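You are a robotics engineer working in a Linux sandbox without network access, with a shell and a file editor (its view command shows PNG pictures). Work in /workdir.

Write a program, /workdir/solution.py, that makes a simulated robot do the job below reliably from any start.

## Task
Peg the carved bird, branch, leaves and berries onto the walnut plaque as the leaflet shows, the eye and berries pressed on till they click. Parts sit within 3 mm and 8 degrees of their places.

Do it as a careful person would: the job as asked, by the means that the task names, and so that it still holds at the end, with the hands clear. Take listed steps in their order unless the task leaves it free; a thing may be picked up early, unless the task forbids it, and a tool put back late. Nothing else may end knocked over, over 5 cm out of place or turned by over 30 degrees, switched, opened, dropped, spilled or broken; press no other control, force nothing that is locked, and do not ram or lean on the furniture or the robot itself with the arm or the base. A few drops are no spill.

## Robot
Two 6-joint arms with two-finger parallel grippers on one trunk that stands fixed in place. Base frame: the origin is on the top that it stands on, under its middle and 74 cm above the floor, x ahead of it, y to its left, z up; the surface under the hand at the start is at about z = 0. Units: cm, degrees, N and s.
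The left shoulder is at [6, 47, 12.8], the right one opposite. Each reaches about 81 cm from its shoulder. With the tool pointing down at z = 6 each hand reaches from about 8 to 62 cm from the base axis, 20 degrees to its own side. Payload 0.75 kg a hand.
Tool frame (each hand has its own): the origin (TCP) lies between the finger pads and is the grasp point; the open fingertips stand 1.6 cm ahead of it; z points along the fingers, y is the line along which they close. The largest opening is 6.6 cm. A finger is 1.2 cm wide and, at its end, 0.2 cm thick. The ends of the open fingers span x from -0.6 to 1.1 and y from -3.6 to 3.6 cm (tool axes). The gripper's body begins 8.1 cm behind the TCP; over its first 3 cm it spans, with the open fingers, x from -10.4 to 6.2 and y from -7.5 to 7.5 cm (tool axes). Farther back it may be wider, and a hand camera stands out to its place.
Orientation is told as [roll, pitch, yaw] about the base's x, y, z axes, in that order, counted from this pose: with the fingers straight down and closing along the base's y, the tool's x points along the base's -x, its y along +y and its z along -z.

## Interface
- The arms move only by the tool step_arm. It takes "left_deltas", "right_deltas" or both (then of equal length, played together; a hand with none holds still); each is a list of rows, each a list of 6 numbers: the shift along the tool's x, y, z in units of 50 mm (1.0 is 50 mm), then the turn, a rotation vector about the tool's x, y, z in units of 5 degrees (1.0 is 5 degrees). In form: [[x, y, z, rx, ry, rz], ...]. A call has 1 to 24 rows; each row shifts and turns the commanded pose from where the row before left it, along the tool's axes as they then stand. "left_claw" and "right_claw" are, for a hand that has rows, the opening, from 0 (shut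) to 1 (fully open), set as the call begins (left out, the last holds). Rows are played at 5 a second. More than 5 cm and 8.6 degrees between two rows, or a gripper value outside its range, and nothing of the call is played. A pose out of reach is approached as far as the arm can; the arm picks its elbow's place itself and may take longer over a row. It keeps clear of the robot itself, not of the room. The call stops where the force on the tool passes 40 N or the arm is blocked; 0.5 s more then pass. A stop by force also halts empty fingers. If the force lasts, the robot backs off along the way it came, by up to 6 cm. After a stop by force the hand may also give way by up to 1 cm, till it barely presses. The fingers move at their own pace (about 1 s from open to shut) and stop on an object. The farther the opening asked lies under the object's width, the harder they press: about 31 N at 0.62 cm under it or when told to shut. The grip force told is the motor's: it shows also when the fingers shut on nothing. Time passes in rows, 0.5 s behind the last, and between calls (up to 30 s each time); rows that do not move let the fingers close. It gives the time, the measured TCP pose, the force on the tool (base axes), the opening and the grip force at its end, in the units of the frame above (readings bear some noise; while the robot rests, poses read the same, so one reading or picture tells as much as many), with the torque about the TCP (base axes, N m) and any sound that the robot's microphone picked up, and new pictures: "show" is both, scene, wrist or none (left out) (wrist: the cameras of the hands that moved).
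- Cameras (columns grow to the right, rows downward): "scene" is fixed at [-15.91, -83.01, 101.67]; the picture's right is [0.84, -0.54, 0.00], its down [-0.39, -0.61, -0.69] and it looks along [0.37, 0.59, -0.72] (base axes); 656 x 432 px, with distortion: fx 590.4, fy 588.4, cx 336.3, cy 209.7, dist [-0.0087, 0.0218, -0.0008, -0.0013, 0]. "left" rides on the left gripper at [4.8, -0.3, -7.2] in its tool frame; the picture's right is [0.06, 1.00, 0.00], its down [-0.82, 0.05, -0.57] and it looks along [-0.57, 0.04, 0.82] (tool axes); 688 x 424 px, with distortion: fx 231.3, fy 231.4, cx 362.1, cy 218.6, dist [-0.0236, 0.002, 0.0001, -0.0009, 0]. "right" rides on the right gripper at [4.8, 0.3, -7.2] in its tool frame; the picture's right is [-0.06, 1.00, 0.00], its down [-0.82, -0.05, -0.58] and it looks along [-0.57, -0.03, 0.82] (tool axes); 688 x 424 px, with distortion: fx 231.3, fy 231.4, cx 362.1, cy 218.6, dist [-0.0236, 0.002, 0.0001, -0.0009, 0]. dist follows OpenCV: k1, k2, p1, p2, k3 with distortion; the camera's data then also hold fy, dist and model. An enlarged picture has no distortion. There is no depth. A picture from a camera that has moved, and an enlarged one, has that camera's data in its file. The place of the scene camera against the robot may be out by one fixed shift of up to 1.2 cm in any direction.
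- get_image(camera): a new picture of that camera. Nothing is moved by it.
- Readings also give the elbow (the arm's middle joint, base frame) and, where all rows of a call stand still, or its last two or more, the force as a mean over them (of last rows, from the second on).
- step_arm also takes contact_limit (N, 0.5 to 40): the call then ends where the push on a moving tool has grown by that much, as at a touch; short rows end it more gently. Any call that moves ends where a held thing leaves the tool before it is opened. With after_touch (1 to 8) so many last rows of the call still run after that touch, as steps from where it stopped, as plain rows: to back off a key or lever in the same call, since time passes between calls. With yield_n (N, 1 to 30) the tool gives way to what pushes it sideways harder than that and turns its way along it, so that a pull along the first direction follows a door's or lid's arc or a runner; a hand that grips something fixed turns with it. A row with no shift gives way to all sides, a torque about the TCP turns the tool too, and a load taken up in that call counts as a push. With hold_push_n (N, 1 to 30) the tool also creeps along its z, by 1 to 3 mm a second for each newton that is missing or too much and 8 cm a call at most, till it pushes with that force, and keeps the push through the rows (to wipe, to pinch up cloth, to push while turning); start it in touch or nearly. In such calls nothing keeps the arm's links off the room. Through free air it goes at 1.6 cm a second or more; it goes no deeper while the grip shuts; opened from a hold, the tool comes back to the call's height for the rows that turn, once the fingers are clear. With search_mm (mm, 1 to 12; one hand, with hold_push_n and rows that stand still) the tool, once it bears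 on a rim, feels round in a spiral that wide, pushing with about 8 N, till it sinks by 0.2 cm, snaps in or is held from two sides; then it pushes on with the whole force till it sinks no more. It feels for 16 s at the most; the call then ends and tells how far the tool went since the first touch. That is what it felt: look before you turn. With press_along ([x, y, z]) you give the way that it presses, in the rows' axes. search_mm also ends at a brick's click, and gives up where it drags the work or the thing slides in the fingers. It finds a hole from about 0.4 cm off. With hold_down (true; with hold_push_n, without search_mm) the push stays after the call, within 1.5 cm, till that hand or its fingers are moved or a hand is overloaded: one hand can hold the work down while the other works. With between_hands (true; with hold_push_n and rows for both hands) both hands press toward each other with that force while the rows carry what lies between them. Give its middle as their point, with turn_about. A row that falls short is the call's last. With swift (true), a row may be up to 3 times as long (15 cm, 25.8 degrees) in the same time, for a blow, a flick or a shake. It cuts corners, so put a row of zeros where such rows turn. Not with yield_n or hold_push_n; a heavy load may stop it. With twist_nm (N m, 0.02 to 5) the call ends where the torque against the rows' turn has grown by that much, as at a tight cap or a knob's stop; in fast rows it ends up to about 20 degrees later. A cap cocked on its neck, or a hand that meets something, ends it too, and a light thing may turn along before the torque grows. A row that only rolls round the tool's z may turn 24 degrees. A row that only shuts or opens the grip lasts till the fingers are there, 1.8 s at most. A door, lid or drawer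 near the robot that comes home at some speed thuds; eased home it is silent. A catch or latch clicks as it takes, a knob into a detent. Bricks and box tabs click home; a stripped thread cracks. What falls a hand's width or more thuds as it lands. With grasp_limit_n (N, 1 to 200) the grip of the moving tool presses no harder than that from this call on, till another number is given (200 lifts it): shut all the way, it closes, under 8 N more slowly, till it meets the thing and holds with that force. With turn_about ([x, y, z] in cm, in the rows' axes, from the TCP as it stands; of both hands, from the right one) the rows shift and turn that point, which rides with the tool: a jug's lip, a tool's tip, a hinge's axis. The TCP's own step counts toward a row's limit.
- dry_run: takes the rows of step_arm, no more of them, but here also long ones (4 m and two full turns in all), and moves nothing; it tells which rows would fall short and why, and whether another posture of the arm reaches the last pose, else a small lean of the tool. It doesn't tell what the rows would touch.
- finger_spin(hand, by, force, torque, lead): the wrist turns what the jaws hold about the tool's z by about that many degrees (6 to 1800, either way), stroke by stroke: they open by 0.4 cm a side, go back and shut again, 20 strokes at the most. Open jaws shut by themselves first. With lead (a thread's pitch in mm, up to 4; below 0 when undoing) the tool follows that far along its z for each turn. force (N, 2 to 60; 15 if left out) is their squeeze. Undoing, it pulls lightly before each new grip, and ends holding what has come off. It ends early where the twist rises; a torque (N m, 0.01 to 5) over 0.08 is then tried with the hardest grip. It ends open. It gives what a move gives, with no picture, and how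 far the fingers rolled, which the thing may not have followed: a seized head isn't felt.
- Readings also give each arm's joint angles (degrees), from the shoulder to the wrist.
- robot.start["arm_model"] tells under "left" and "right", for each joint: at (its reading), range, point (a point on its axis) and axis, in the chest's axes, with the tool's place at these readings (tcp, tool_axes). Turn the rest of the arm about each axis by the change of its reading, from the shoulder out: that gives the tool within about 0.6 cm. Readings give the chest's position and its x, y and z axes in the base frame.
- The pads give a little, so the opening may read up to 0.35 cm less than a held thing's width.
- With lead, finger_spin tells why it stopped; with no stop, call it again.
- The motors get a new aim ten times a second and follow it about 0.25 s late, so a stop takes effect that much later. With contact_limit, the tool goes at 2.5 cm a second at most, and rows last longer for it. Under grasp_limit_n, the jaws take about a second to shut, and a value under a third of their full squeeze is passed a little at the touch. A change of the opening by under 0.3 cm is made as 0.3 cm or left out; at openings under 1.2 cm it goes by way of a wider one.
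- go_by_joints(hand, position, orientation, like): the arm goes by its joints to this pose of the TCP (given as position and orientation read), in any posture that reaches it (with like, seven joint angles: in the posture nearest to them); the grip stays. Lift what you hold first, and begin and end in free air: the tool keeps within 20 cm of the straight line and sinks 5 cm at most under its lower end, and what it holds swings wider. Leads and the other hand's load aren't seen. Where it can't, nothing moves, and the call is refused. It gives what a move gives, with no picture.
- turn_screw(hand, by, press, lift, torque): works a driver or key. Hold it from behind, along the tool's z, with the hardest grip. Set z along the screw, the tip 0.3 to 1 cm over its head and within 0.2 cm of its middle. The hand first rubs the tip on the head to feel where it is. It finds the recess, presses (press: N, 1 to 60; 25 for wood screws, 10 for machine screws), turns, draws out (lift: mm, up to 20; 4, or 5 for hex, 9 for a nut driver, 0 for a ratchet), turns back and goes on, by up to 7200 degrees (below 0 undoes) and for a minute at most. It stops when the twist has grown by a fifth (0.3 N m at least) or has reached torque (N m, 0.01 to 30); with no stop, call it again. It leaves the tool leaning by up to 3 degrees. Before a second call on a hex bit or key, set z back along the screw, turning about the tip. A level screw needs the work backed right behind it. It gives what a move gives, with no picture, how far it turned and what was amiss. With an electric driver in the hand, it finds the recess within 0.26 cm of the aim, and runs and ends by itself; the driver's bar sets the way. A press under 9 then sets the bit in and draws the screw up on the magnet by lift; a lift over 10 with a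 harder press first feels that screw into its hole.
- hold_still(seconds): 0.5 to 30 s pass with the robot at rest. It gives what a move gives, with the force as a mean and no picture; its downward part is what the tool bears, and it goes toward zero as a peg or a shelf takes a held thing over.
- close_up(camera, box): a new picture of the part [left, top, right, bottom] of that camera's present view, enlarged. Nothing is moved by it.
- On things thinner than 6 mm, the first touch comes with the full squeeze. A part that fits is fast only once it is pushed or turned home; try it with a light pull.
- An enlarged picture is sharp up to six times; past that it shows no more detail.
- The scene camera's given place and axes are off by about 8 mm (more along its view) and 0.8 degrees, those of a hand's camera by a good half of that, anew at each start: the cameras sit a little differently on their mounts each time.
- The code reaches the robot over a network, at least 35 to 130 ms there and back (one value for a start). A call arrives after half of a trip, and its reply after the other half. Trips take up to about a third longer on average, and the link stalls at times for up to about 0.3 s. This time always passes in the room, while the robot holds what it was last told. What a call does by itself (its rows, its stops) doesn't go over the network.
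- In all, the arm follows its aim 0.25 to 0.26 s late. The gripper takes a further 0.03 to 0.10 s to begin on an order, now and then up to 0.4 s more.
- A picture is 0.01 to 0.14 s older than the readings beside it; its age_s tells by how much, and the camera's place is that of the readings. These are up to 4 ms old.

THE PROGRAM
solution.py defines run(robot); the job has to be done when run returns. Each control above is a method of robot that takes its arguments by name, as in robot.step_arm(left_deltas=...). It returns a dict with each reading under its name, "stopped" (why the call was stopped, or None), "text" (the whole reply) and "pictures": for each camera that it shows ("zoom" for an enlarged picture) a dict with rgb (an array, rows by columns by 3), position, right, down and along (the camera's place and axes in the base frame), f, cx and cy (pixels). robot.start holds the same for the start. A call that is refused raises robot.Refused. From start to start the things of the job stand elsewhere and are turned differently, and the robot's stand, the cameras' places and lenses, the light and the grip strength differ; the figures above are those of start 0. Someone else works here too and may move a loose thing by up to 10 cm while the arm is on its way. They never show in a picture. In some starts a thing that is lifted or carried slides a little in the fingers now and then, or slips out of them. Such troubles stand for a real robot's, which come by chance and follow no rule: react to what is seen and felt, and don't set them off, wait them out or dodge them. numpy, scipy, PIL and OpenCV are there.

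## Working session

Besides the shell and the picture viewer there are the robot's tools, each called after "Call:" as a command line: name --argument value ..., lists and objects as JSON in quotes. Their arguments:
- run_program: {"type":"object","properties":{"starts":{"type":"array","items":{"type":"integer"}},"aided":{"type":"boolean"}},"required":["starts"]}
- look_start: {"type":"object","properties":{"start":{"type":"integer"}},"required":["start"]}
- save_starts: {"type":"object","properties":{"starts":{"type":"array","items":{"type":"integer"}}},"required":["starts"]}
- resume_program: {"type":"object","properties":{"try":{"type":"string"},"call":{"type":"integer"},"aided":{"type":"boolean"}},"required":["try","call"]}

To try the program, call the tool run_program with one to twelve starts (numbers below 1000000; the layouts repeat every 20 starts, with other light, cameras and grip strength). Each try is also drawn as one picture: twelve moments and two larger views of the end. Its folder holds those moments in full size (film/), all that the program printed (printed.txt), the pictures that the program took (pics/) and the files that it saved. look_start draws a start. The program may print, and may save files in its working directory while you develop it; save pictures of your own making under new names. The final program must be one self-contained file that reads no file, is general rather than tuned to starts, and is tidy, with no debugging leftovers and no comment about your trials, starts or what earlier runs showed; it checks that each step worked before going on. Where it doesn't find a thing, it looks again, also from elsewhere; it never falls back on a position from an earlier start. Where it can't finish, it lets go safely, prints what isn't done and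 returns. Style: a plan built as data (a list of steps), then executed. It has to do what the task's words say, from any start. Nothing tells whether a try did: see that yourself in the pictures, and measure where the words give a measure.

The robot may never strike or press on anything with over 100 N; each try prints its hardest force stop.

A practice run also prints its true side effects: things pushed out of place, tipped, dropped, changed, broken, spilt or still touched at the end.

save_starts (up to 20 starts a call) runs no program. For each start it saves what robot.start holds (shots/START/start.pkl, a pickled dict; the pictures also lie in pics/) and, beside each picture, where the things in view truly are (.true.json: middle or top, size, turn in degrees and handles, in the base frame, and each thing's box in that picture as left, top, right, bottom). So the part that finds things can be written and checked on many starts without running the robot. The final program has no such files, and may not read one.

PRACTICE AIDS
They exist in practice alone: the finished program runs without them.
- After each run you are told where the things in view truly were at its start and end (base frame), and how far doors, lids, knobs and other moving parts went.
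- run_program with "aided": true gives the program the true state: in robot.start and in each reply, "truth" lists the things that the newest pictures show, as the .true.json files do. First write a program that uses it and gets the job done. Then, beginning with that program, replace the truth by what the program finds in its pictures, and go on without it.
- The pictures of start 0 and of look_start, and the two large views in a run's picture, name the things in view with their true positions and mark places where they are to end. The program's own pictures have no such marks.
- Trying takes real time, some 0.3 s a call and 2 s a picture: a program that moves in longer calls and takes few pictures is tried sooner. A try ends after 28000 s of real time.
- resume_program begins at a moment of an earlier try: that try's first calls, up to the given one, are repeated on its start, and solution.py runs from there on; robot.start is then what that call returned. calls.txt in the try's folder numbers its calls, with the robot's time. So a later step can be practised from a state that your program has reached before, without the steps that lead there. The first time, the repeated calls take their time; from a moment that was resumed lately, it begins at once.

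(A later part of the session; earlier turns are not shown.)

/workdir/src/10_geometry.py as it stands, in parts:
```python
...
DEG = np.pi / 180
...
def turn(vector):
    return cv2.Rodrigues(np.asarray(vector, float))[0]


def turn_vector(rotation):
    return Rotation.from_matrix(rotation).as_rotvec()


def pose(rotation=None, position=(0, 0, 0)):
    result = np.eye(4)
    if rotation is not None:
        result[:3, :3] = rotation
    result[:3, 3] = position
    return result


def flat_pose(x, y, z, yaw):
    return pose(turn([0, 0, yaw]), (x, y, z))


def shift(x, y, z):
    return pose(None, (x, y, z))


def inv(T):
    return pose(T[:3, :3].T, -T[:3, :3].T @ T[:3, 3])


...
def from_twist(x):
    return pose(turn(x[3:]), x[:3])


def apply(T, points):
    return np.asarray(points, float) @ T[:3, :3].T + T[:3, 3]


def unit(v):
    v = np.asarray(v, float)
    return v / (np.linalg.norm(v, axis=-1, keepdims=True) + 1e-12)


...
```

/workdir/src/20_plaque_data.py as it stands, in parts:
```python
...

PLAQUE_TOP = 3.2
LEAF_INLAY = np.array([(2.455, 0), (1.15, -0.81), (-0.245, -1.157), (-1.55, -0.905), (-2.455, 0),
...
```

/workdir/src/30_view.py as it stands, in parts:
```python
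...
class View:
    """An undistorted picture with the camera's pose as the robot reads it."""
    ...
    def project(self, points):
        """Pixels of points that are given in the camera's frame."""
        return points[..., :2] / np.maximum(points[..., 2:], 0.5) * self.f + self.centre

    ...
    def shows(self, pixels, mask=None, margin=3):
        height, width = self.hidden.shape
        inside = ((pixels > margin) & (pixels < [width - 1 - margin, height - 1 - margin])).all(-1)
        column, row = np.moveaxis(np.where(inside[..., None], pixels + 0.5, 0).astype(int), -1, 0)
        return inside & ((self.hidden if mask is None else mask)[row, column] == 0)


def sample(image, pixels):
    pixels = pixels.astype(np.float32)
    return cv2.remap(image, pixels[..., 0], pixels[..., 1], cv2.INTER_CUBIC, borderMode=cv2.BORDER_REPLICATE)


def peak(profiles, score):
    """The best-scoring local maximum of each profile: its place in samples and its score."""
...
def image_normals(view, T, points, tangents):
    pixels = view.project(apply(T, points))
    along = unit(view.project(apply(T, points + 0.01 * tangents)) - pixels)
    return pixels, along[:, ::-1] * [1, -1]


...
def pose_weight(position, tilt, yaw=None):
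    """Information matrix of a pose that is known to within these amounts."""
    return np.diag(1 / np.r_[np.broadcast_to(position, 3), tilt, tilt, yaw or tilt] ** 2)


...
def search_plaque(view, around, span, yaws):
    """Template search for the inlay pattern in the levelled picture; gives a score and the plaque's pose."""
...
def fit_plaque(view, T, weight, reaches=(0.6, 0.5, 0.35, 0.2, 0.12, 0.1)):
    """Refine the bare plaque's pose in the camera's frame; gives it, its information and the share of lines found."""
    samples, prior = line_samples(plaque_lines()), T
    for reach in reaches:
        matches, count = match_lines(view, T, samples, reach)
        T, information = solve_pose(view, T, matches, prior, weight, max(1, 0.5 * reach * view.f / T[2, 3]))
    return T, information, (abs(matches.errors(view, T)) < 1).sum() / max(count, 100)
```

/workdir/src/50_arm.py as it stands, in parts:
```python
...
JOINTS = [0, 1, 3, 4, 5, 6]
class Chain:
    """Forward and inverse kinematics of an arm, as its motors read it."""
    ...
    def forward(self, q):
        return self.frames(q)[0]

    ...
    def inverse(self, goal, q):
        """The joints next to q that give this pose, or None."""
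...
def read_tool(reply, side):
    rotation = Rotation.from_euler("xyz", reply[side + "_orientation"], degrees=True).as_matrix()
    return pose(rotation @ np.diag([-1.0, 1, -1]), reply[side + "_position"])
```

```bash
cd /workdir; cat > dev.py <<'E'
import glob,pickle,sys,time
for _f in sorted(glob.glob('/workdir/src/*.py')): exec(compile(open(_f).read(),_f,'exec'))
from scipy.optimize import least_squares
np.set_printoptions(precision=3,suppress=True,linewidth=200)
PLQ=flat_pose(32.7,0,3.2,-90*DEG)
def mkview(s):
    p=dict(s);p['rgb']=cv2.imdecode(s['rgb'],1)[...,::-1];v=View(p);v.s=s;v.tag=s.get('tag');v.hand=s.get('hand');return v
def load(run,start='*'):
    shots,st=pickle.load(open(glob.glob(f'/workdir/runs/{run:03d}_start{start}/shots.pkl')[0],'rb'))
    return [mkview(s) for s in shots],st
def bgr(v): return np.ascontiguousarray(v.rgb[...,::-1].astype('u1'))
def mont(ims,cols,w=None,out='/workdir/pics/m.png'):
    if w: ims=[cv2.resize(i,(w,int(i.shape[0]*w/i.shape[1])),interpolation=cv2.INTER_AREA) for i in ims]
    h=max(i.shape[0] for i in ims);w=max(i.shape[1] for i in ims)
    ims=[np.pad(i,((0,h-i.shape[0]),(0,w-i.shape[1]),(0,0))) for i in ims]
    while len(ims)%cols: ims.append(ims[0]*0)
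    cv2.imwrite(out,np.vstack([np.hstack(ims[r:r+cols]) for r in range(0,len(ims),cols)]))
def dots(im,px,c=(0,255,255),k=1,r=1):
    for u in px:
        if np.isfinite(u).all() and abs(u).max()<5000: cv2.circle(im,tuple(np.rint(((u+.5)*k-.5)*16).astype(int)),int(r*16),c,-1,cv2.LINE_AA,4)
def locate(v):
    sc,P=search_plaque(v,[32.7,0],16,np.radians(np.arange(-102,-77,2)))
    T,info,sh=fit_plaque(v,inv(v.camera)@P,pose_weight(2,6*DEG));v.camera=PLQ@inv(T);return sh
E
cat > an2.py <<'E'
from dev import *
ims=[]
for s0 in (0,1,2,7,9,13,16,34):
    vs,st=load(7,s0)
    for h in('left','right'):
        k=Chain(st,h);obs=[]
        for v in vs:
            if v.hand==h and v.tag=='cal':
                sh=locate(v);Tt=read_tool(v.s['read'],h);q=k.inverse(Tt,np.radians(v.s['read'][h+'_joint angles'])[JOINTS])
                if sh>.6: obs.append((q,inv(Tt)@v.read,v.camera))
                else: print('bad',sh)
        def f(x):
            o=[]
            for q,X,C in obs:
                T=k.forward(q+x[:6]*DEG)@X@from_twist(np.r_[x[6:9],x[9:12]*DEG])
                o+=[(T[:3,3]-C[:3,3])/.05,turn_vector(T[:3,:3]@C[:3,:3].T)/DEG/.1]
            return np.r_[np.concatenate(o),x[:6]/3,x[6:9]/.4,x[9:12]/.3]
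        r=least_squares(f,np.zeros(12));e=r.fun[:6*len(obs)].reshape(-1,6)*[.05,.05,.05,.1,.1,.1]
        print(s0,h[0],r.x.round(2),abs(e).max(0).round(2))
    ims+=[bgr(v) for v in vs if v.tag=='finger' and v.hand=='left']
mont(ims[:9],3,600)
E
python3 an2.py
```

```text
0 l [ 0.32  0.85 -1.03 -2.46  1.46  0.91 -0.25  0.47 -0.05  0.06  0.01  0.01] [0.1  0.1  0.17 0.14 0.29 0.11]
0 r [ 0.38  1.06 -1.23 -1.97  1.45 -1.04  0.39  0.37  0.35 -0.31  0.29  0.17] [0.05 0.09 0.12 0.11 0.08 0.05]
1 l [ 1.45  1.14 -1.   -5.01  1.02  0.57 -0.   -0.56 -0.36 -0.11 -0.22 -0.16] [0.06 0.1  0.13 0.14 0.08 0.14]
1 r [ 0.01  1.02 -1.34 -1.04  1.7   2.23 -0.15  0.12 -0.52 -0.42 -0.13 -0.05] [0.06 0.1  0.1  0.11 0.14 0.05]
2 l [ 0.85 -1.15  1.61 -0.08 -3.17 -1.21  0.2  -0.23  1.18  0.01  0.22  0.15] [0.09 0.07 0.19 0.21 0.43 0.22]
2 r [-0.58  0.37 -0.99  0.44  1.5   1.17 -0.15  0.25  0.02 -0.51  0.06  0.07] [0.07 0.08 0.04 0.25 0.4  0.3 ]
7 l [-0.32  0.36 -0.6  -0.18  1.36  0.11  0.45  0.85 -0.24 -0.41 -0.15 -0.14] [0.06 0.06 0.08 0.13 0.23 0.07]
7 r [-0.32  0.3  -0.81 -0.27  1.56  2.11  0.41  0.16  0.39  0.36  0.5   0.35] [0.05 0.06 0.05 0.19 0.33 0.25]
9 l [-0.4  -0.51  0.41  1.23 -0.36 -4.86  0.06 -0.25 -0.52 -0.15 -0.05  0.02] [0.02 0.03 0.07 0.07 0.07 0.06]
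9 r [-0.41  0.3  -0.5   0.06  1.25  3.57  0.07 -0.07 -1.82 -0.41 -0.    0.04] [0.03 0.08 0.01 0.09 0.12 0.05]
13 l [-0.78 -0.37 -0.02  1.4   0.78 -1.6   0.33  0.16 -0.3  -0.05 -0.22 -0.15] [0.03 0.03 0.06 0.11 0.19 0.07]
13 r [ 0.45 -0.11 -0.08 -0.95 -0.63  2.19  0.3   0.31 -0.66 -0.18  0.44  0.32] [0.04 0.04 0.03 0.09 0.09 0.06]
16 l [ 1.4   0.16 -0.2  -2.75 -0.54 -0.96 -0.14 -0.27  0.22 -0.25  0.07  0.07] [0.04 0.04 0.06 0.18 0.2  0.18]
16 r [-0.42 -0.1  -0.23  0.66  0.72 -3.53 -0.62  0.39 -0.53 -0.25  0.16  0.11] [0.02 0.04 0.03 0.13 0.17 0.11]
34 l [-0.45 -0.05  0.06  0.48  0.6  -0.08 -0.18 -0.19 -0.43 -0.37  0.21  0.16] [0.04 0.03 0.04 0.09 0.12 0.12]
34 r [-0.31  1.48 -1.92 -1.92  3.63 -2.19 -0.3  -0.1   0.13 -0.21  0.39  0.26] [0.1  0.13 0.21 0.28 0.58 0.32]
```

View /workdir/pics/m.png

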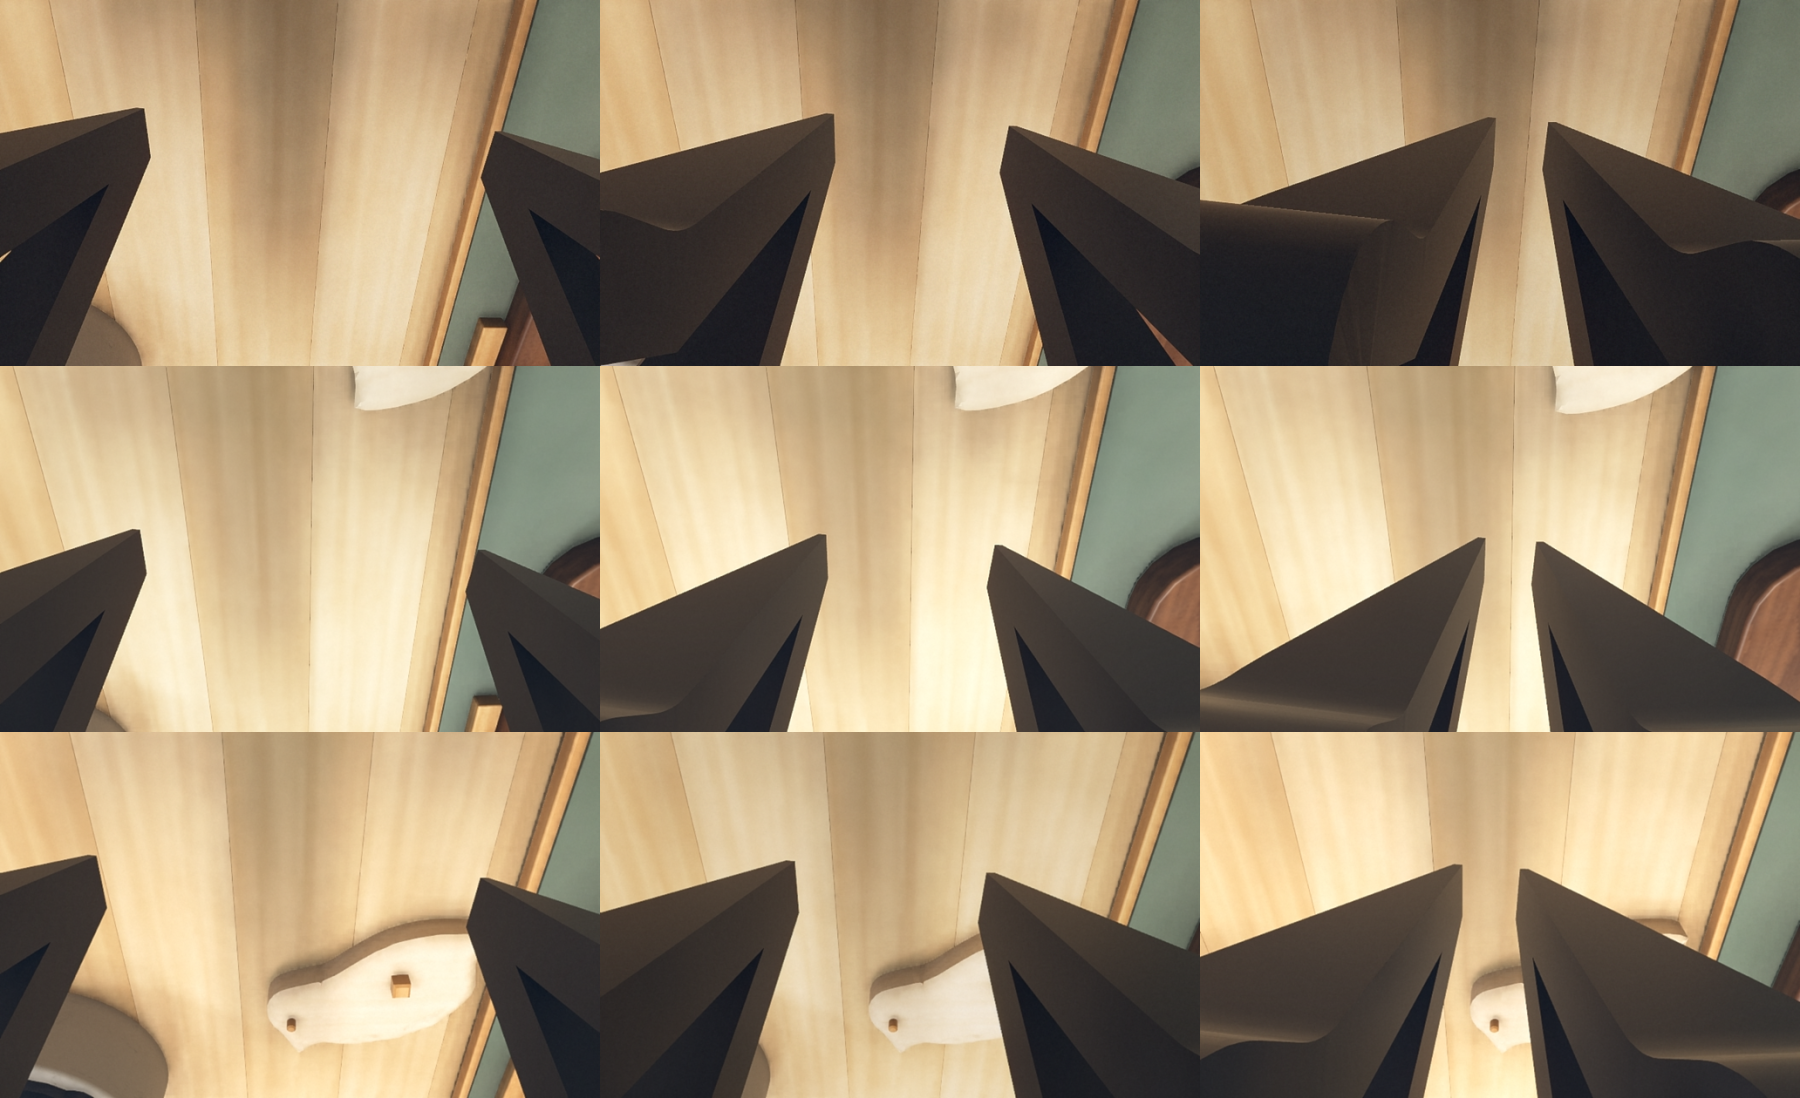

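```bash
cd /workdir; cat > an3.py <<'E'
from dev import *
import os
if not os.path.exists('cal.pkl'):
    data=[]
    for run,s0 in [(5,6)]+[(7,s) for s in (0,1,2,7,9,13,16,34)]:
        vs,st=load(run,s0)
        for h in('left','right'):
            k=Chain(st,h);obs=[]
            for v in vs:
                if v.hand==h and v.tag in('cal','plaque'):
                    sh=locate(v);Tt=read_tool(v.s['read'],h);q=k.inverse(Tt,np.radians(v.s['read'][h+'_joint angles'])[JOINTS])
                    if sh>.6: obs.append((q,inv(Tt)@v.read,v.camera))
            if obs: data.append((s0,h,st,obs))
    pickle.dump(data,open('cal.pkl','wb'))
data=pickle.load(open('cal.pkl','rb'))
for s0,h,st,obs in data[:7]:
    k=Chain(st,h);print(s0,h)
    for q,X,C in obs[:8]:
        R=k.forward(q);T=C@inv(X);w=turn_vector(T[:3,:3]@R[:3,:3].T)/DEG
        print('  q',(q/DEG).round(0),'world',(T[:3,3]-R[:3,3]).round(2),w.round(2),'tool',(R[:3,:3].T@(T[:3,3]-R[:3,3])).round(2),(R[:3,:3].T@w).round(2))
E
python3 an3.py | sed 's/  */ /g'
```

```text
6 left
 q [60. 42. 39. -0. 99. 60.] world [-0.69 0.16 0.64] [-0.16 0.2 6.06] tool [ 0.69 0.16 -0.64] [ 0.12 0.21 -6.06]
 q [ 57. 55. 14. 9. 116. 61.] world [-0.56 0.17 0.72] [0.96 0.22 6.01] tool [ 0.68 0.17 -0.62] [ 0.06 0.21 -6.09]
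 q [67. 34. 63. 0. 85. 67.] world [-0.67 0.14 0.59] [0.03 0.08 6.07] tool [ 0.68 0.16 -0.57] [ 0.05 0.25 -6.07]
 q [57. 27. 64. 0. 88. -3.] world [-0.31 0.71 0.62] [0.17 0.24 6.19] tool [ 0.77 0.09 -0.63] [ 0.11 0.23 -6.19]
 q [ 61. 52. 17. -0. 110. 135.] world [-0.23 -0.6 0.62] [ 0.08 -0.04 6.08] tool [ 0.65 0.04 -0.61] [ 0.13 -0.23 -6.07]
 q [ 59. 32. 56. -0. 92. -61.] world [0.35 0.69 0.6 ] [0.51 0.12 6.11] tool [ 0.77 -0.04 -0.6 ] [ 0.35 0.39 -6.11]
 q [ 61. 39. 41. -0. 99. -119.] world [0.63 0.07 0.63] [ 0.58 -0.15 6.09] tool [ 0.64 -0.05 -0.62] [ 0.68 0.29 -6.07]
 q [ 57. 49. 32. 17. 109. -120.] world [0.81 0.05 0.41] [ 2.57 -0.4 5.58] tool [ 0.63 -0.06 -0.66] [ 0.53 0.39 -6.12]
0 left
 q [58. 33. 54. -0. 92. 58.] world [0.87 0.08 0.19] [ 2.44 -1.3 0.71] tool [-0.87 0.08 -0.18] [-2.44 -1.3 -0.67]
 q [ 59. 33. 66. -0. 83. -31.] world [ 0.19 -0.05 0.12] [ 2.42 -1.52 0.26] tool [-0.05 0.19 -0.12] [-1.53 2.41 -0.32]
 q [ 58. 32. 64. -0. 84. -112.] world [0.01 0.53 0.15] [ 2.38 -1.44 0.3 ] tool [ 0.1 -0.52 -0.15] [ 2.11 1.81 -0.32]
 q [ 60. 3. 112. -0. 35. 1.] world [ 0.18 -0.2 0.02] [ 1.89 -0.63 -0.61] tool [-0.23 0.06 0.11] [-0.97 1.33 1.29]
 q [ 59. 35. 64. -4. 104. -11.] world [ 0.43 -0.1 0.17] [ 2.54 -2.03 0.16] tool [-0.16 0.37 -0.26] [-2.49 1.68 -1.26]
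0 right
 q [58. 32. 56. -0. 91. 58.] world [ 0.89 0.27 -0.27] [-1.94 -1.38 1.35] tool [-0.89 0.27 0.29] [ 1.91 -1.38 -1.39]
 q [ 59. 33. 64. -0. 84. -31.] world [-0.14 0.38 -0.34] [-1.74 -0.62 1.62] tool [-0.39 0.14 0.33] [ 0.66 1.75 -1.6 ]
 q [ 58. 33. 65. -0. 84. -112.] world [-0.36 -0.5 -0.29] [-2.37 -0.63 1.62] tool [-0.27 0.55 0.3 ] [-2.23 1.06 -1.6 ]
 q [ 60. 3. 112. 1. 35. -1.] world [ 0.1 0.75 -0.19] [-1.83 -1.21 2.33] tool [-0.5 0.29 0.52] [ 0.51 1. -3. ]
 q [ 59. 35. 64. -5. 104. -11.] world [ 0.1 0.37 -0.37] [-1.56 -0.43 1.4 ] tool [-0.5 0.04 0.19] [ 1.42 1.3 -0.92]
1 left
 q [58. 33. 56. -0. 91. 58.] world [-0.19 0.01 -0.43] [ 3.3 -3.8 -0.8] tool [0.19 0.02 0.42] [-3.29 -3.8 0.84]
 q [ 59. 33. 65. -0. 84. -31.] world [ 0.37 0.79 -0.34] [ 3.39 -3.47 -1.51] tool [0.78 0.38 0.36] [-3.53 3.38 1.37]
 q [ 58. 32. 65. -0. 84. -112.] world [ 1.02 0.33 -0.36] [ 3.93 -3.55 -1.47] tool [ 1.06 -0.15 0.36] [3.28 4.18 1.41]
 q [ 60. 3. 112. -0. 34. 0.] world [-0.25 0.24 -0.86] [ 2.89 -3.12 -3. ] tool [ 0.73 -0.1 0.56] [-1.99 0.94 4.72]
 q [ 59. 35. 64. -4. 104. -11.] world [0.25 0.76 0.13] [ 3.25 -3.77 -1.47] tool [0.63 0.5 0.13] [-4.86 1.75 -0.52]
1 right
 q [58. 34. 54. -0. 92. 58.] world [ 0.13 -0.33 0.37] [-1.99 -0.63 -2.27] tool [-0.13 -0.33 -0.37] [ 2. -0.64 2.26]
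 q [ 59. 33. 66. -0. 83. -31.] world [ 0.44 -0.33 0.38] [-1.33 -0.42 -2.14] tool [ 0.34 -0.44 -0.37] [0.36 1.3 2.16]
 q [ 58. 32. 65. 0. 84. -112.] world [ 0.42 -0.1 0.32] [-1.46 0.16 -2.17] tool [ 0.43 0.02 -0.32] [-1.46 0.08 2.17]
 q [ 60. 3. 112. 1. 34. -1.] world [ 0.24 -0.41 0.05] [-0.76 0.67 -1.54] tool [ 0.18 -0.41 -0.17] [0.61 0.98 1.43]
 q [ 59. 35. 64. -5. 104. -11.] world [ 0.44 -0.23 0.59] [-1.71 -1.42 -1.93] tool [ 0.29 -0.49 -0.51] [1. 1.11 2.53]
2 left
 q [59. 32. 56. -0. 91. 58.] world [ 0.08 -0.56 -0.9 ] [-2. -1.5 -2.1] tool [-0.07 -0.55 0.91] [ 2.01 -1.49 2.1 ]
 q [ 59. 32. 65. -0. 84. -31.] world [-0.1 -1.24 -0.93] [-2.29 -1.75 -2.02] tool [-1.25 -0.11 0.92] [-1.76 -2.3 2. ]
 q [ 58. 32. 65. -0. 84. -112.] world [-0.78 -1.16 -0.91] [-2.36 -1.63 -2.07] tool [-0.96 1.02 0.9 ] [-2.6 1.23 2.06]
 q [ 60. 3. 112. -1. 34. 0.] world [ 0.13 -1.19 -0.03] [-1.67 -2.54 -1.61] tool [-0.93 -0.48 0.58] [-0.39 -2.72 2.07]
 q [ 59. 35. 64. -4. 104. -11.] world [-0.12 -0.66 -1.45] [-2.51 -0.88 -2.17] tool [-1.11 -0.35 1.1 ] [-0.83 -2.66 2. ]
2 right
 q [59. 34. 54. -1. 92. 59.] world [ 0.54 -0.46 0.4 ] [-0.66 0.35 -1.84] tool [-0.54 -0.47 -0.39] [0.68 0.35 1.84]
 q [ 59. 33. 65. 0. 83. -31.] world [ 0.42 -0.01 0.37] [-0.01 0.84 -1.8 ] tool [ 0.02 -0.41 -0.38] [-0.89 -0.02 1.78]
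 q [ 58. 32. 65. -0. 84. -112.] world [ 0. -0.09 0.36] [-0.38 1.38 -1.86] tool [ 0.02 0.1 -0.35] [-0.62 -1.31 1.84]
 q [ 61. 3. 112. -0. 34. 1.] world [ 0.54 -0.08 0.32] [ 0.44 1.5 -1.47] tool [-0.34 -0.51 -0.17] [-0.54 0.36 2.05]
 q [ 59. 35. 64. -5. 104. -11.] world [ 0.5 -0.09 0.34] [-0.26 -0. -1.73] tool [ 0.06 -0.5 -0.35] [-0.6 0.25 1.63]
```

```bash
cd /workdir; cat > an4.py <<'E'
from dev import *
data=pickle.load(open('cal.pkl','rb'))
for s0,h,st,obs in data:
    k=Chain(st,h)
    def f(x):
        o=[]
        for q,X,C in obs:
            T=pose(k.forward(q+x[:6]*DEG)[:3,:3],k.forward(q+x[12:]*DEG)[:3,3])@X@from_twist(np.r_[x[6:9],x[9:12]*DEG])
            o+=[(T[:3,3]-C[:3,3])/.05,turn_vector(T[:3,:3]@C[:3,:3].T)/DEG/.1]
        return np.r_[np.concatenate(o),x[:6]/[1,1,1,3,3,3],x[6:9]/.4,x[9:12]/.3,x[12:]/.5]
    r=least_squares(f,np.zeros(18));e=r.fun[:6*len(obs)].reshape(-1,6)*[.05,.05,.05,.1,.1,.1]
    print(s0,h[0],r.x[:6].round(1),r.x[6:12].round(1),r.x[12:].round(1),abs(e).max(0).round(2))
E
python3 an4.py | sed 's/  */ /g'
```

```text
6 l [-0.1 -0. -0. -0.1 0.3 5.9] [ 0.2 -0.2 -0.8 0.2 -0.2 -0.2] [-0.1 -0.2 0.1 0.1 0.2 -0. ] [0.04 0.11 0.05 0.23 0.16 0.11]
0 l [ 0.8 0.2 0.2 -2.4 1. 1.4] [-0.3 0.4 0.1 0. 0. 0. ] [-0.1 0.2 -0.3 -1.3 0.6 -0. ] [0.09 0.05 0.22 0.05 0.06 0.04]
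0 r [ 0.4 0.2 0.2 -2. 0.9 -1. ] [ 0.4 0.3 0.5 -0.3 0.3 0.2] [-0. 0.4 -0.5 -0.9 0.5 0. ] [0.07 0.05 0.17 0.1 0.07 0.06]
1 l [ 1.1 0.3 0.3 -5. 0.6 0.2] [-0. -0.7 -0.2 -0.1 -0.2 -0.2] [ 0.5 0.5 -0.4 -2.5 0.2 0. ] [0.13 0.08 0.2 0.15 0.14 0.1 ]
1 r [ 0.2 0.1 0.1 -1. 1.2 2.4] [-0.1 0. -0.4 -0.4 -0.1 -0.1] [-0.2 0.3 -0.5 -0.5 0.7 0. ] [0.05 0.06 0.14 0.1 0.04 0.03]
2 l [-0.1 -0.3 -0.3 -0.1 -2.2 -2.2] [ 0.2 -0.1 1. 0. 0.2 0.1] [ 0.8 -0.4 0.6 0.1 -2. -0. ] [0.09 0.06 0.23 0.09 0.05 0.07]
2 r [0.3 0. 0. 0.5 0.9 2. ] [-0.1 0.2 0.2 -0.5 0. 0. ] [-0.4 -0.3 -0.3 -0.1 0.6 0. ] [0.05 0.05 0.08 0.15 0.07 0.19]
7 l [ 0.2 -0. -0. -0.1 1.2 0.6] [ 0.4 0.8 -0.1 -0.4 -0.1 -0.1] [-0.4 -0.1 -0. -0.1 0.7 0. ] [0.04 0.03 0.11 0.09 0.07 0.05]
7 r [ 0.3 0.2 0.2 -0.2 0.6 2.7] [0.4 0.1 0.5 0.3 0.5 0.3] [-0.3 -0.2 -0.2 -0.3 0.8 -0. ] [0.04 0.04 0.08 0.11 0.09 0.17]
9 l [-0.3 -0.1 -0.1 1.2 -0.2 -4.7] [ 0.1 -0.3 -0.5 -0.2 -0. 0. ] [-0.2 -0.5 0.4 0.8 -0.4 -0. ] [0.03 0.04 0.07 0.06 0.04 0.08]
9 r [-0.2 0.1 0.1 0.1 0.8 3.7] [ 0.1 -0.1 -1.7 -0.4 -0. 0. ] [-0.4 -0.2 0.1 -0. 0.6 -0. ] [0.04 0.05 0.06 0.07 0.06 0.02]
13 l [-0.3 -0.1 -0.1 1.4 0.7 -1.1] [ 0.3 0.1 -0.2 -0.1 -0.2 -0.1] [-0.5 -0.7 0.4 0.7 0.3 0. ] [0.06 0.04 0.04 0.06 0.08 0.03]
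13 r [ 0.3 -0. -0. -0.9 -0.8 2.1] [ 0.3 0.3 -0.6 -0.2 0.4 0.3] [ 0.3 -0.2 -0. -0.6 -0.7 -0. ] [0.06 0.03 0.02 0.08 0.06 0.08]
16 l [ 0.7 0.2 0.2 -2.8 -1.1 -1.6] [-0.1 -0.3 0.2 -0.2 0. 0.1] [ 0.9 0.1 -0.1 -1.3 -0.7 0. ] [0.12 0.05 0.03 0.1 0.09 0.09]
16 r [-0.1 -0.1 -0.1 0.7 0.7 -3.2] [-0.6 0.4 -0.5 -0.3 0.1 0.1] [-0.3 -0.4 0.1 0.3 0.3 0. ] [0.03 0.03 0.02 0.11 0.07 0.06]
34 l [-0.3 -0. -0. 0.5 0.7 0.1] [-0.2 -0.2 -0.4 -0.4 0.2 0.2] [-0.4 -0.3 0.3 0.4 0.3 -0. ] [0.04 0.02 0.02 0.09 0.06 0.14]
34 r [ 0.8 -0.2 -0.2 -1.8 3.7 -1.1] [-0.3 -0.3 0.4 -0.2 0.3 0.2] [-0.6 0.3 -0.6 -1.3 2. 0. ] [0.12 0.07 0.29 0.16 0.06 0.21]
```

```bash
cd /workdir; cat > an4.py <<'E'
from dev import *
data=pickle.load(open('cal.pkl','rb'))
def model(k,q,x,mode,L):
    if mode=='pivot':
        A=k.forward(q+np.r_[x[:3],0,0,0]*DEG);R=k.forward(q+x[:6]*DEG)[:3,:3]
        return pose(R,A[:3,3]-A[:3,2]*L+R[:,2]*L+x[12:15])
    if mode=='base':
        return shift(*x[12:15])@k.forward(q+x[:6]*DEG)
    if mode=='world':
        A=k.forward(q+np.r_[x[:3],0,0,x[5]]*DEG);R=turn([x[3]*DEG,x[4]*DEG,0])@A[:3,:3]
        return pose(R,A[:3,3]-A[:3,2]*L+R[:,2]*L+x[12:15])
for mode,L in(('pivot',0),('pivot',6),('pivot',10),('pivot',14),('pivot',20),('base',0),('world',10)):
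  tot=0;mx=[];xs=[]
  for s0,h,st,obs in data:
    k=Chain(st,h)
    def f(x):
        o=[]
        for q,X,C in obs:
            T=model(k,q,x,mode,L)@X@from_twist(np.r_[x[6:9],x[9:12]*DEG])
            o+=[(T[:3,3]-C[:3,3])/.05,turn_vector(T[:3,:3]@C[:3,:3].T)/DEG/.1]
        return np.r_[np.concatenate(o),x[:6]/[.5,.5,.5,3,3,3],x[6:9]/.4,x[9:12]/.3,x[12:]/1]
    r=least_squares(f,np.zeros(15));e=r.fun[:6*len(obs)].reshape(-1,6)*[.05,.05,.05,.1,.1,.1];tot+=r.cost;mx.append(abs(e).max(0));xs.append(r.x)
  print(mode,L,round(tot),np.max(mx,0).round(2),np.mean(mx,0).round(2),np.std(xs,0).round(2))
  if mode=='base': print(np.round(xs,1))
E
python3 an4.py | sed 's/  */ /g'
```

```text
pivot 0 410 [0.35 0.21 0.21 0.23 0.31 0.27] [0.1 0.1 0.08 0.12 0.11 0.11] [0.27 0.42 0.92 1.59 0.7 2.57 0.29 0.34 0.61 0.23 0.22 0.16 0.52 0.1 0.34]
pivot 6 277 [0.23 0.14 0.24 0.23 0.23 0.24] [0.07 0.07 0.08 0.11 0.09 0.1 ] [0.32 0.53 0.57 1.6 1.2 2.58 0.29 0.33 0.61 0.24 0.22 0.16 0.49 0.12 0.08]
pivot 10 203 [0.15 0.1 0.21 0.23 0.18 0.22] [0.05 0.05 0.06 0.1 0.08 0.1 ] [0.36 0.47 0.31 1.61 1.41 2.58 0.29 0.33 0.6 0.24 0.22 0.16 0.48 0.14 0.15]
pivot 14 156 [0.07 0.1 0.15 0.23 0.16 0.22] [0.04 0.03 0.05 0.1 0.07 0.09] [0.4 0.32 0.17 1.61 1.46 2.59 0.29 0.33 0.6 0.24 0.22 0.16 0.47 0.15 0.16]
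pivot 20 141 [0.06 0.1 0.07 0.23 0.16 0.22] [0.03 0.03 0.04 0.11 0.07 0.09] [0.44 0.14 0.15 1.61 1.3 2.59 0.28 0.33 0.6 0.23 0.22 0.16 0.48 0.19 0.07]
base 0 141 [0.05 0.1 0.07 0.23 0.16 0.22] [0.03 0.03 0.04 0.11 0.07 0.09] [0.44 0.14 0.15 1.61 1.31 2.59 0.28 0.33 0.6 0.23 0.22 0.16 0.48 0.19 0.07]
[[-0.1 -0.1 0.1 -0.1 0.2 5.9 0.2 -0.2 -0.8 0.2 -0.2 -0.2 -0. -0. 0.1]
 [ 0.9 -0.2 0.3 -2.4 1.2 1.4 -0.3 0.3 0.2 0. 0. 0. 0.7 -0.1 0.1]
 [ 0.5 0.2 0. -2. 1.1 -0.9 0.4 0.3 0.6 -0.3 0.3 0.2 0.3 0.3 0.1]
 [ 1.2 0.2 0.4 -5. 0.6 0.4 0. -0.7 -0.2 -0.1 -0.2 -0.2 0. -0.5 0.1]
 [ 0.3 0.2 0. -1. 1.2 2.5 -0.1 -0. -0.3 -0.4 -0.1 -0.1 0.4 0.2 0.2]
 [-0.1 0.1 0.2 -0.1 -3.1 -2.1 0.3 -0.1 0.9 0. 0.2 0.1 -1. 0. 0.1]
 [ 0.2 -0.1 -0.1 0.5 1.1 1.9 -0.1 0.1 0.2 -0.5 0. 0. 0.7 -0.2 0.3]
 [ 0.2 -0.2 0.2 -0.1 1.2 0.6 0.4 0.8 -0.1 -0.4 -0.1 -0.1 0.5 0. 0.1]
 [ 0.3 -0.1 -0.1 -0.2 1.3 2.7 0.4 0.1 0.5 0.3 0.5 0.3 0.6 -0.1 0.2]
 [-0.3 -0.1 0.1 1.2 -0.5 -4.7 0.1 -0.2 -0.6 -0.2 -0. 0. 0. 0.2 0.2]
 [-0.2 0. 0.2 0.1 0.8 3.8 0.1 -0.1 -1.7 -0.4 -0. 0. 0.2 0. 0.3]
 [-0.3 -0.1 -0. 1.4 0.6 -1.2 0.3 0.1 -0.3 -0.1 -0.2 -0.1 0.3 0.3 0.2]
 [ 0.3 -0.1 0.2 -1. -1. 2.1 0.3 0.3 -0.6 -0.2 0.4 0.3 -0.1 0.1 0.3]
 [ 0.8 0.3 -0. -2.8 -0.9 -1.5 -0.1 -0.3 0.2 -0.2 0. 0. -0.5 -0.2 0.2]
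 [-0.1 -0.1 0. 0.7 0.4 -3.2 -0.6 0.4 -0.5 -0.3 0.2 0.1 0.3 -0.1 0.2]
 [-0.3 -0.1 0.2 0.5 0.5 0.1 -0.2 -0.2 -0.4 -0.4 0.2 0.2 0.1 0.1 0.1]
 [ 0.8 0.1 -0.2 -1.8 3.4 -1.2 -0.2 -0.3 0.5 -0.2 0.3 0.2 1.2 0. 0.1]]
world 10 502 [0.26 0.11 0.21 0.23 0.17 1.09] [0.07 0.05 0.07 0.13 0.08 0.35] [0.75 0.46 0.31 1.82 1.41 2.59 0.3 0.33 0.6 0.24 0.24 0.18 0.61 0.17 0.17]
```

```bash
cd /workdir; sed -i 's/^PLAQUE_TOP = 3.2/PLAQUE_TOP = 3.0/' src/20_plaque_data.py; sed -i 's/flat_pose(32.7,0,3.2/flat_pose(32.7,0,3.0/' dev.py
cat > fing.py <<'E'
from dev import *
sets=[]
for s0 in (0,1,2,7,9,13,16,34):
    vs,st=load(7,s0)
    for h in('left','right'):
        f=[v for v in vs if v.hand==h and v.tag=='finger']
        for v in f: v.w=v.s['read'][h+'_gripper_width']
        sets.append([f,inv(f[0].read)@read_tool(f[0].s['read'],h)])
print([[v.w for v in f] for f,_ in sets[:6]])
def poly(x):
    # outer far up, outer tip, inner near tip, inner far tip, inner far up
    return np.array([[x[0],x[1],-.5],[x[2],x[3],x[4]],[x[2],0,x[4]],[x[5],0,x[6]],[x[7],0,-.5]])
def fsamples(x,w):
    P=poly(x);pts=[];tan=[]
    for sg in(1,-1):
        Q=(P+[0,w/2+x[8],0])*[1,sg,1]
        for a,b,ts in((0,1,np.linspace(.1,.93,14)),(1,2,[.5]),(2,3,np.linspace(.15,.85,8)),(3,4,np.linspace(.07,.9,14))):
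            for t in ts: pts.append(Q[a]+(Q[b]-Q[a])*t);tan.append(unit(Q[b]-Q[a])*sg)
    return np.array(pts),np.array(tan)
def meas(v,T,x,reach):
    P,t=fsamples(x,v.w);u,n=image_normals(v,T,P,t);off=np.arange(-reach-4,reach+4.1,.5)
    g=sample(v.rgb.mean(2),u[:,None]+n[:,None]*off[:,None]);d=gaussian_filter1d(g,2,axis=1,order=1)*SG
    sc=d/(gaussian_filter1d(g,2,axis=1)+10);pl,s=peak(d,sc)
    return u+n*(off[0]+.5*pl)[:,None],n,(s>.04)&v.shows(u)
SG=1
x=np.array([1.3,1.2,.4,.15,1.6,-.45,1.6,-1,0.])
def draw():
    ims=[]
    for f,T in sets[:3]:
        for v in f:
            im=bgr(v);P,t=fsamples(x,v.w);u,n=image_normals(v,T,P,t);dots(im,u);dots(im,u+n*5,(0,0,255));ims.append(im)
    mont(ims,3,600)
f,T=sets[0];v=f[0];k=688/600
cl=np.array([(136,108),(144,109),(150,157),(496,131),(481,177)])*k
def tri(a,b):
    r=least_squares(lambda p:np.r_[v.project(apply(T,[p[0],p[1]-3.3,p[2]]))-a,v.project(apply(T,[p[0],p[1]+3.3,p[2]]))-b],[0,0,1.6]);return r.x,r.fun
print(tri(cl[1],cl[3]),tri(cl[2],cl[4]))
P,t=fsamples(x,v.w);u,n=image_normals(v,T,P,t);print(u[[0,14,18,30]],n[[0,14,18,30]])
E
python3 fing.py
```

```text
[[6.61, 3.31, 0.99], [6.61, 3.31, 0.99], [6.6, 3.31, 1.01], [6.6, 3.31, 1.01], [6.61, 3.3, 1.01], [6.61, 3.3, 1.01]]
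(array([1.313, 0.25 , 1.559]), array([-0.059,  1.039,  0.061, -1.065])) (array([0.323, 0.236, 1.576]), array([-0.066,  1.22 ,  0.067, -1.249]))
[[669.273 212.65 ]
 [543.579 196.694]
 [533.878 215.515]
 [540.097 285.568]] [[-0.128  0.992]
 [-0.054  0.999]
 [ 0.961  0.276]
 [ 0.967 -0.254]]
```

```bash
cd /workdir; cat >> fing.py <<'E'
SG=-1
x=np.array([1.3,1.2,1.0,.13,1.6,0,1.6,-1,0.])
Ts=[T for f,T in sets]
def upd(T,y): return from_twist(np.r_[y[:3],y[3:]*DEG])@T
ys=np.zeros((len(sets),6))
for reach in(60,40,30,15,8,4,3,3):
    ms=[[meas(v,upd(T,y),x,reach) for v in f] for (f,T),y in zip(sets,ys)]
    def res1(i,y,x):
        f,T=sets[i];T=upd(T,y);o=[]
        for v,(u,n,ok) in zip(f,ms[i]):
            P,t=fsamples(x,v.w);o.append((((u-v.project(apply(T,P)))*n).sum(1))[ok])
        return np.r_[np.concatenate(o),y[:3]/.4*2,y[3:]/.3*2]
    from scipy.sparse import lil_matrix
    def f(z): return np.concatenate([res1(i,z[9+6*i:15+6*i],z[:9]) for i in range(len(sets))])
    ln=[len(res1(i,ys[i],x)) for i in range(len(sets))];sp=lil_matrix((sum(ln),9+ys.size));sp[:,:9]=1
    for i in range(len(sets)): sp[sum(ln[:i]):sum(ln[:i+1]),9+6*i:15+6*i]=1
    r=least_squares(f,np.r_[x,ys.ravel()],jac_sparsity=sp,loss='soft_l1',f_scale=max(reach/5,1),max_nfev=12,x_scale='jac')
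    x=r.x[:9];ys=r.x[9:].reshape(-1,6);print(reach,x,np.percentile(abs(r.fun),[50,90,98]))
print(ys.round(2),ys.mean(0))
for s,y in zip(sets,ys): s[1]=upd(s[1],y)
draw()
E
time python3 fing.py | tail -n +8
```

```text
 [ 0.961  0.276]
 [ 0.967 -0.254]]
60 [ 1.396  0.912  0.714  0.303  1.972 -0.241  2.032 -0.531  0.087] [ 1.334  5.305 19.142]
40 [ 1.24   0.884  0.798  0.146  1.474 -0.24   1.52  -0.484  0.061] [ 0.723  3.239 13.953]
30 [ 1.297  0.935  0.819  0.115  1.652 -0.224  1.682 -0.487  0.044] [ 0.558  2.381 12.843]
15 [ 1.293  0.988  0.799  0.121  1.748 -0.237  1.783 -0.529  0.042] [ 0.507  2.437 12.166]
8 [ 1.296  1.002  0.812  0.122  1.734 -0.221  1.77  -0.524  0.038] [0.476 2.449 4.754]
4 [ 1.288  1.026  0.802  0.124  1.764 -0.229  1.8   -0.544  0.035] [0.435 2.41  4.677]
3 [ 1.288  1.029  0.802  0.123  1.768 -0.229  1.804 -0.547  0.036] [0.434 2.434 4.7  ]
3 [ 1.287  1.033  0.801  0.123  1.771 -0.23   1.807 -0.548  0.036] [0.438 2.447 4.695]
[[ 0.25 -0.35 -0.3  -0.05  0.02  0.4 ]
 [-0.36 -0.17 -0.65  0.13 -0.69 -0.01]
 [ 0.05  0.69  0.07 -0.3   0.13  0.31]
 [ 0.21 -0.08  0.18  0.22  0.07 -0.08]
 [-0.31  0.18 -1.03 -0.13 -0.05  0.11]
 [ 0.24 -0.15 -0.33  0.35 -0.32  0.41]
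 [-0.39 -0.79 -0.    0.33  0.12 -0.03]
 [-0.48  0.02 -0.7  -0.35 -0.47 -0.73]
 [-0.1   0.21  0.44 -0.17  0.06  0.2 ]
 [-0.03  0.14  1.66  0.05 -0.07 -0.25]
 [-0.29 -0.12  0.25 -0.02 -0.03  0.67]
 [-0.2  -0.23  0.47 -0.05 -0.49 -0.48]
 [ 0.08  0.22 -0.27 -0.02  0.22 -0.21]
 [ 0.58 -0.36  0.43  0.09  0.01 -0.1 ]
 [ 0.13  0.2   0.35 -0.03  0.02  0.07]
 [ 0.29  0.31 -0.52 -0.05 -0.17 -0.26]] [-0.022 -0.018  0.003 -0.001 -0.102  0.002]
real	0m41.583s
user	0m41.508s
sys	0m0.280s
```

```bash
cd /workdir; python3 -c "
import cv2
i=cv2.imread('pics/m.png');cv2.imwrite('pics/m.png',i[60:732])"
```

```text
(no output)
```

View /workdir/pics/m.png

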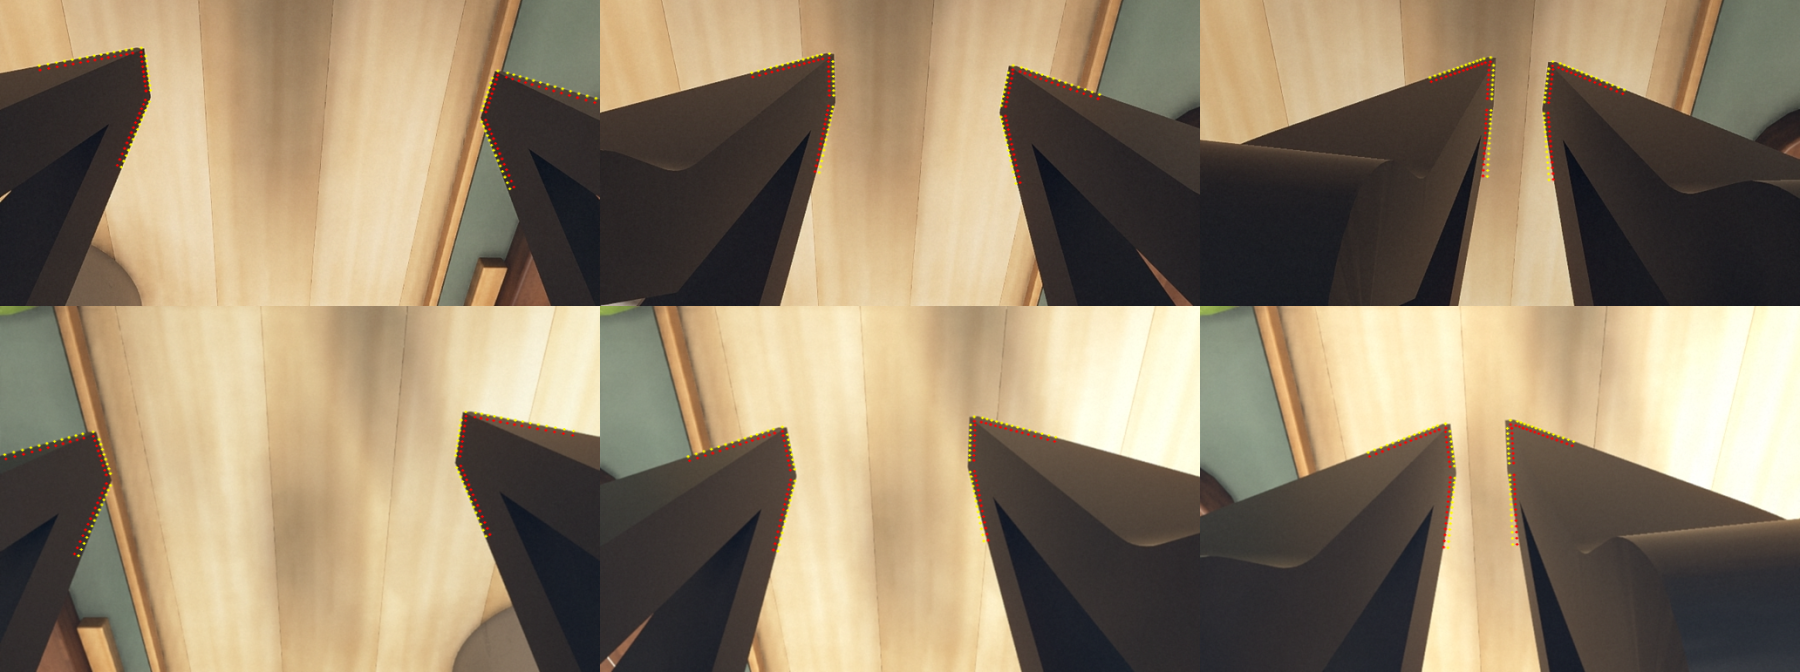

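```bash
cd /workdir; python3 - <<'E'
s=open('fing.py').read()
s=s.replace("[x[7],0,-.5]])","[x[7],x[9],-.5]])").replace("x=np.array([1.3,1.2,1.0,.13,1.6,0,1.6,-1,0.])","x=np.array([1.3,1.1,.8,.13,1.6,-.23,1.6,-.8,0.,.15])").replace("x=np.array([1.3,1.2,.4,.15,1.6,-.45,1.6,-1,0.])","x=np.array([1.3,1.1,.8,.13,1.6,-.23,1.6,-.8,0.,.15])")
s=s.replace("9+6*i:15+6*i","10+6*i:16+6*i").replace("z[:9]","z[:10]").replace("9+ys.size","10+ys.size").replace("sp[:,:9]","sp[:,:10]").replace("r.x[:9]","r.x[:10]").replace("r.x[9:]","r.x[10:]").replace("(60,40,30,15,8,4,3,3)","(60,40,20,8,4,3)")
open('fing.py','w').write(s)
E
python3 fing.py | tail -n +12
```

```text
20 [ 1.277  1.12   0.864  0.162  1.627 -0.142  1.616 -1.087 -0.012  0.297] [0.29  1.451 8.336]
8 [ 1.274  1.124  0.86   0.159  1.633 -0.145  1.635 -0.974 -0.011  0.241] [0.224 0.697 7.257]
4 [ 1.269  1.145  0.849  0.158  1.674 -0.156  1.68  -0.951 -0.01   0.223] [0.199 0.503 1.469]
3 [ 1.273  1.137  0.858  0.159  1.653 -0.147  1.66  -0.926 -0.01   0.217] [0.191 0.49  1.074]
[[ 0.31 -0.36 -0.31 -0.19 -0.27  0.31]
 [-0.42 -0.18 -0.67  0.   -0.35  0.09]
 [ 0.07  0.74  0.07 -0.05 -0.01  0.29]
 [ 0.18 -0.07  0.17  0.21  0.24 -0.04]
 [-0.28  0.19 -1.03 -0.16 -0.22  0.06]
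 [ 0.22 -0.15 -0.34  0.24 -0.21  0.46]
 [-0.4  -0.81 -0.02  0.09  0.17 -0.03]
 [-0.54  0.01 -0.71 -0.48 -0.1  -0.63]
 [-0.08  0.24  0.43 -0.05 -0.06  0.16]
 [-0.06  0.17  1.65  0.16  0.08 -0.21]
 [-0.27 -0.11  0.24 -0.05 -0.17  0.65]
 [-0.26 -0.22  0.46 -0.07 -0.17 -0.39]
 [ 0.11  0.24 -0.27  0.03  0.03 -0.26]
 [ 0.57 -0.35  0.42  0.05  0.   -0.11]
 [ 0.17  0.22  0.34  0.04 -0.18 -0.  ]
 [ 0.27  0.32 -0.53 -0.01 -0.11 -0.25]] [-0.025 -0.008 -0.006 -0.014 -0.083  0.007]
```

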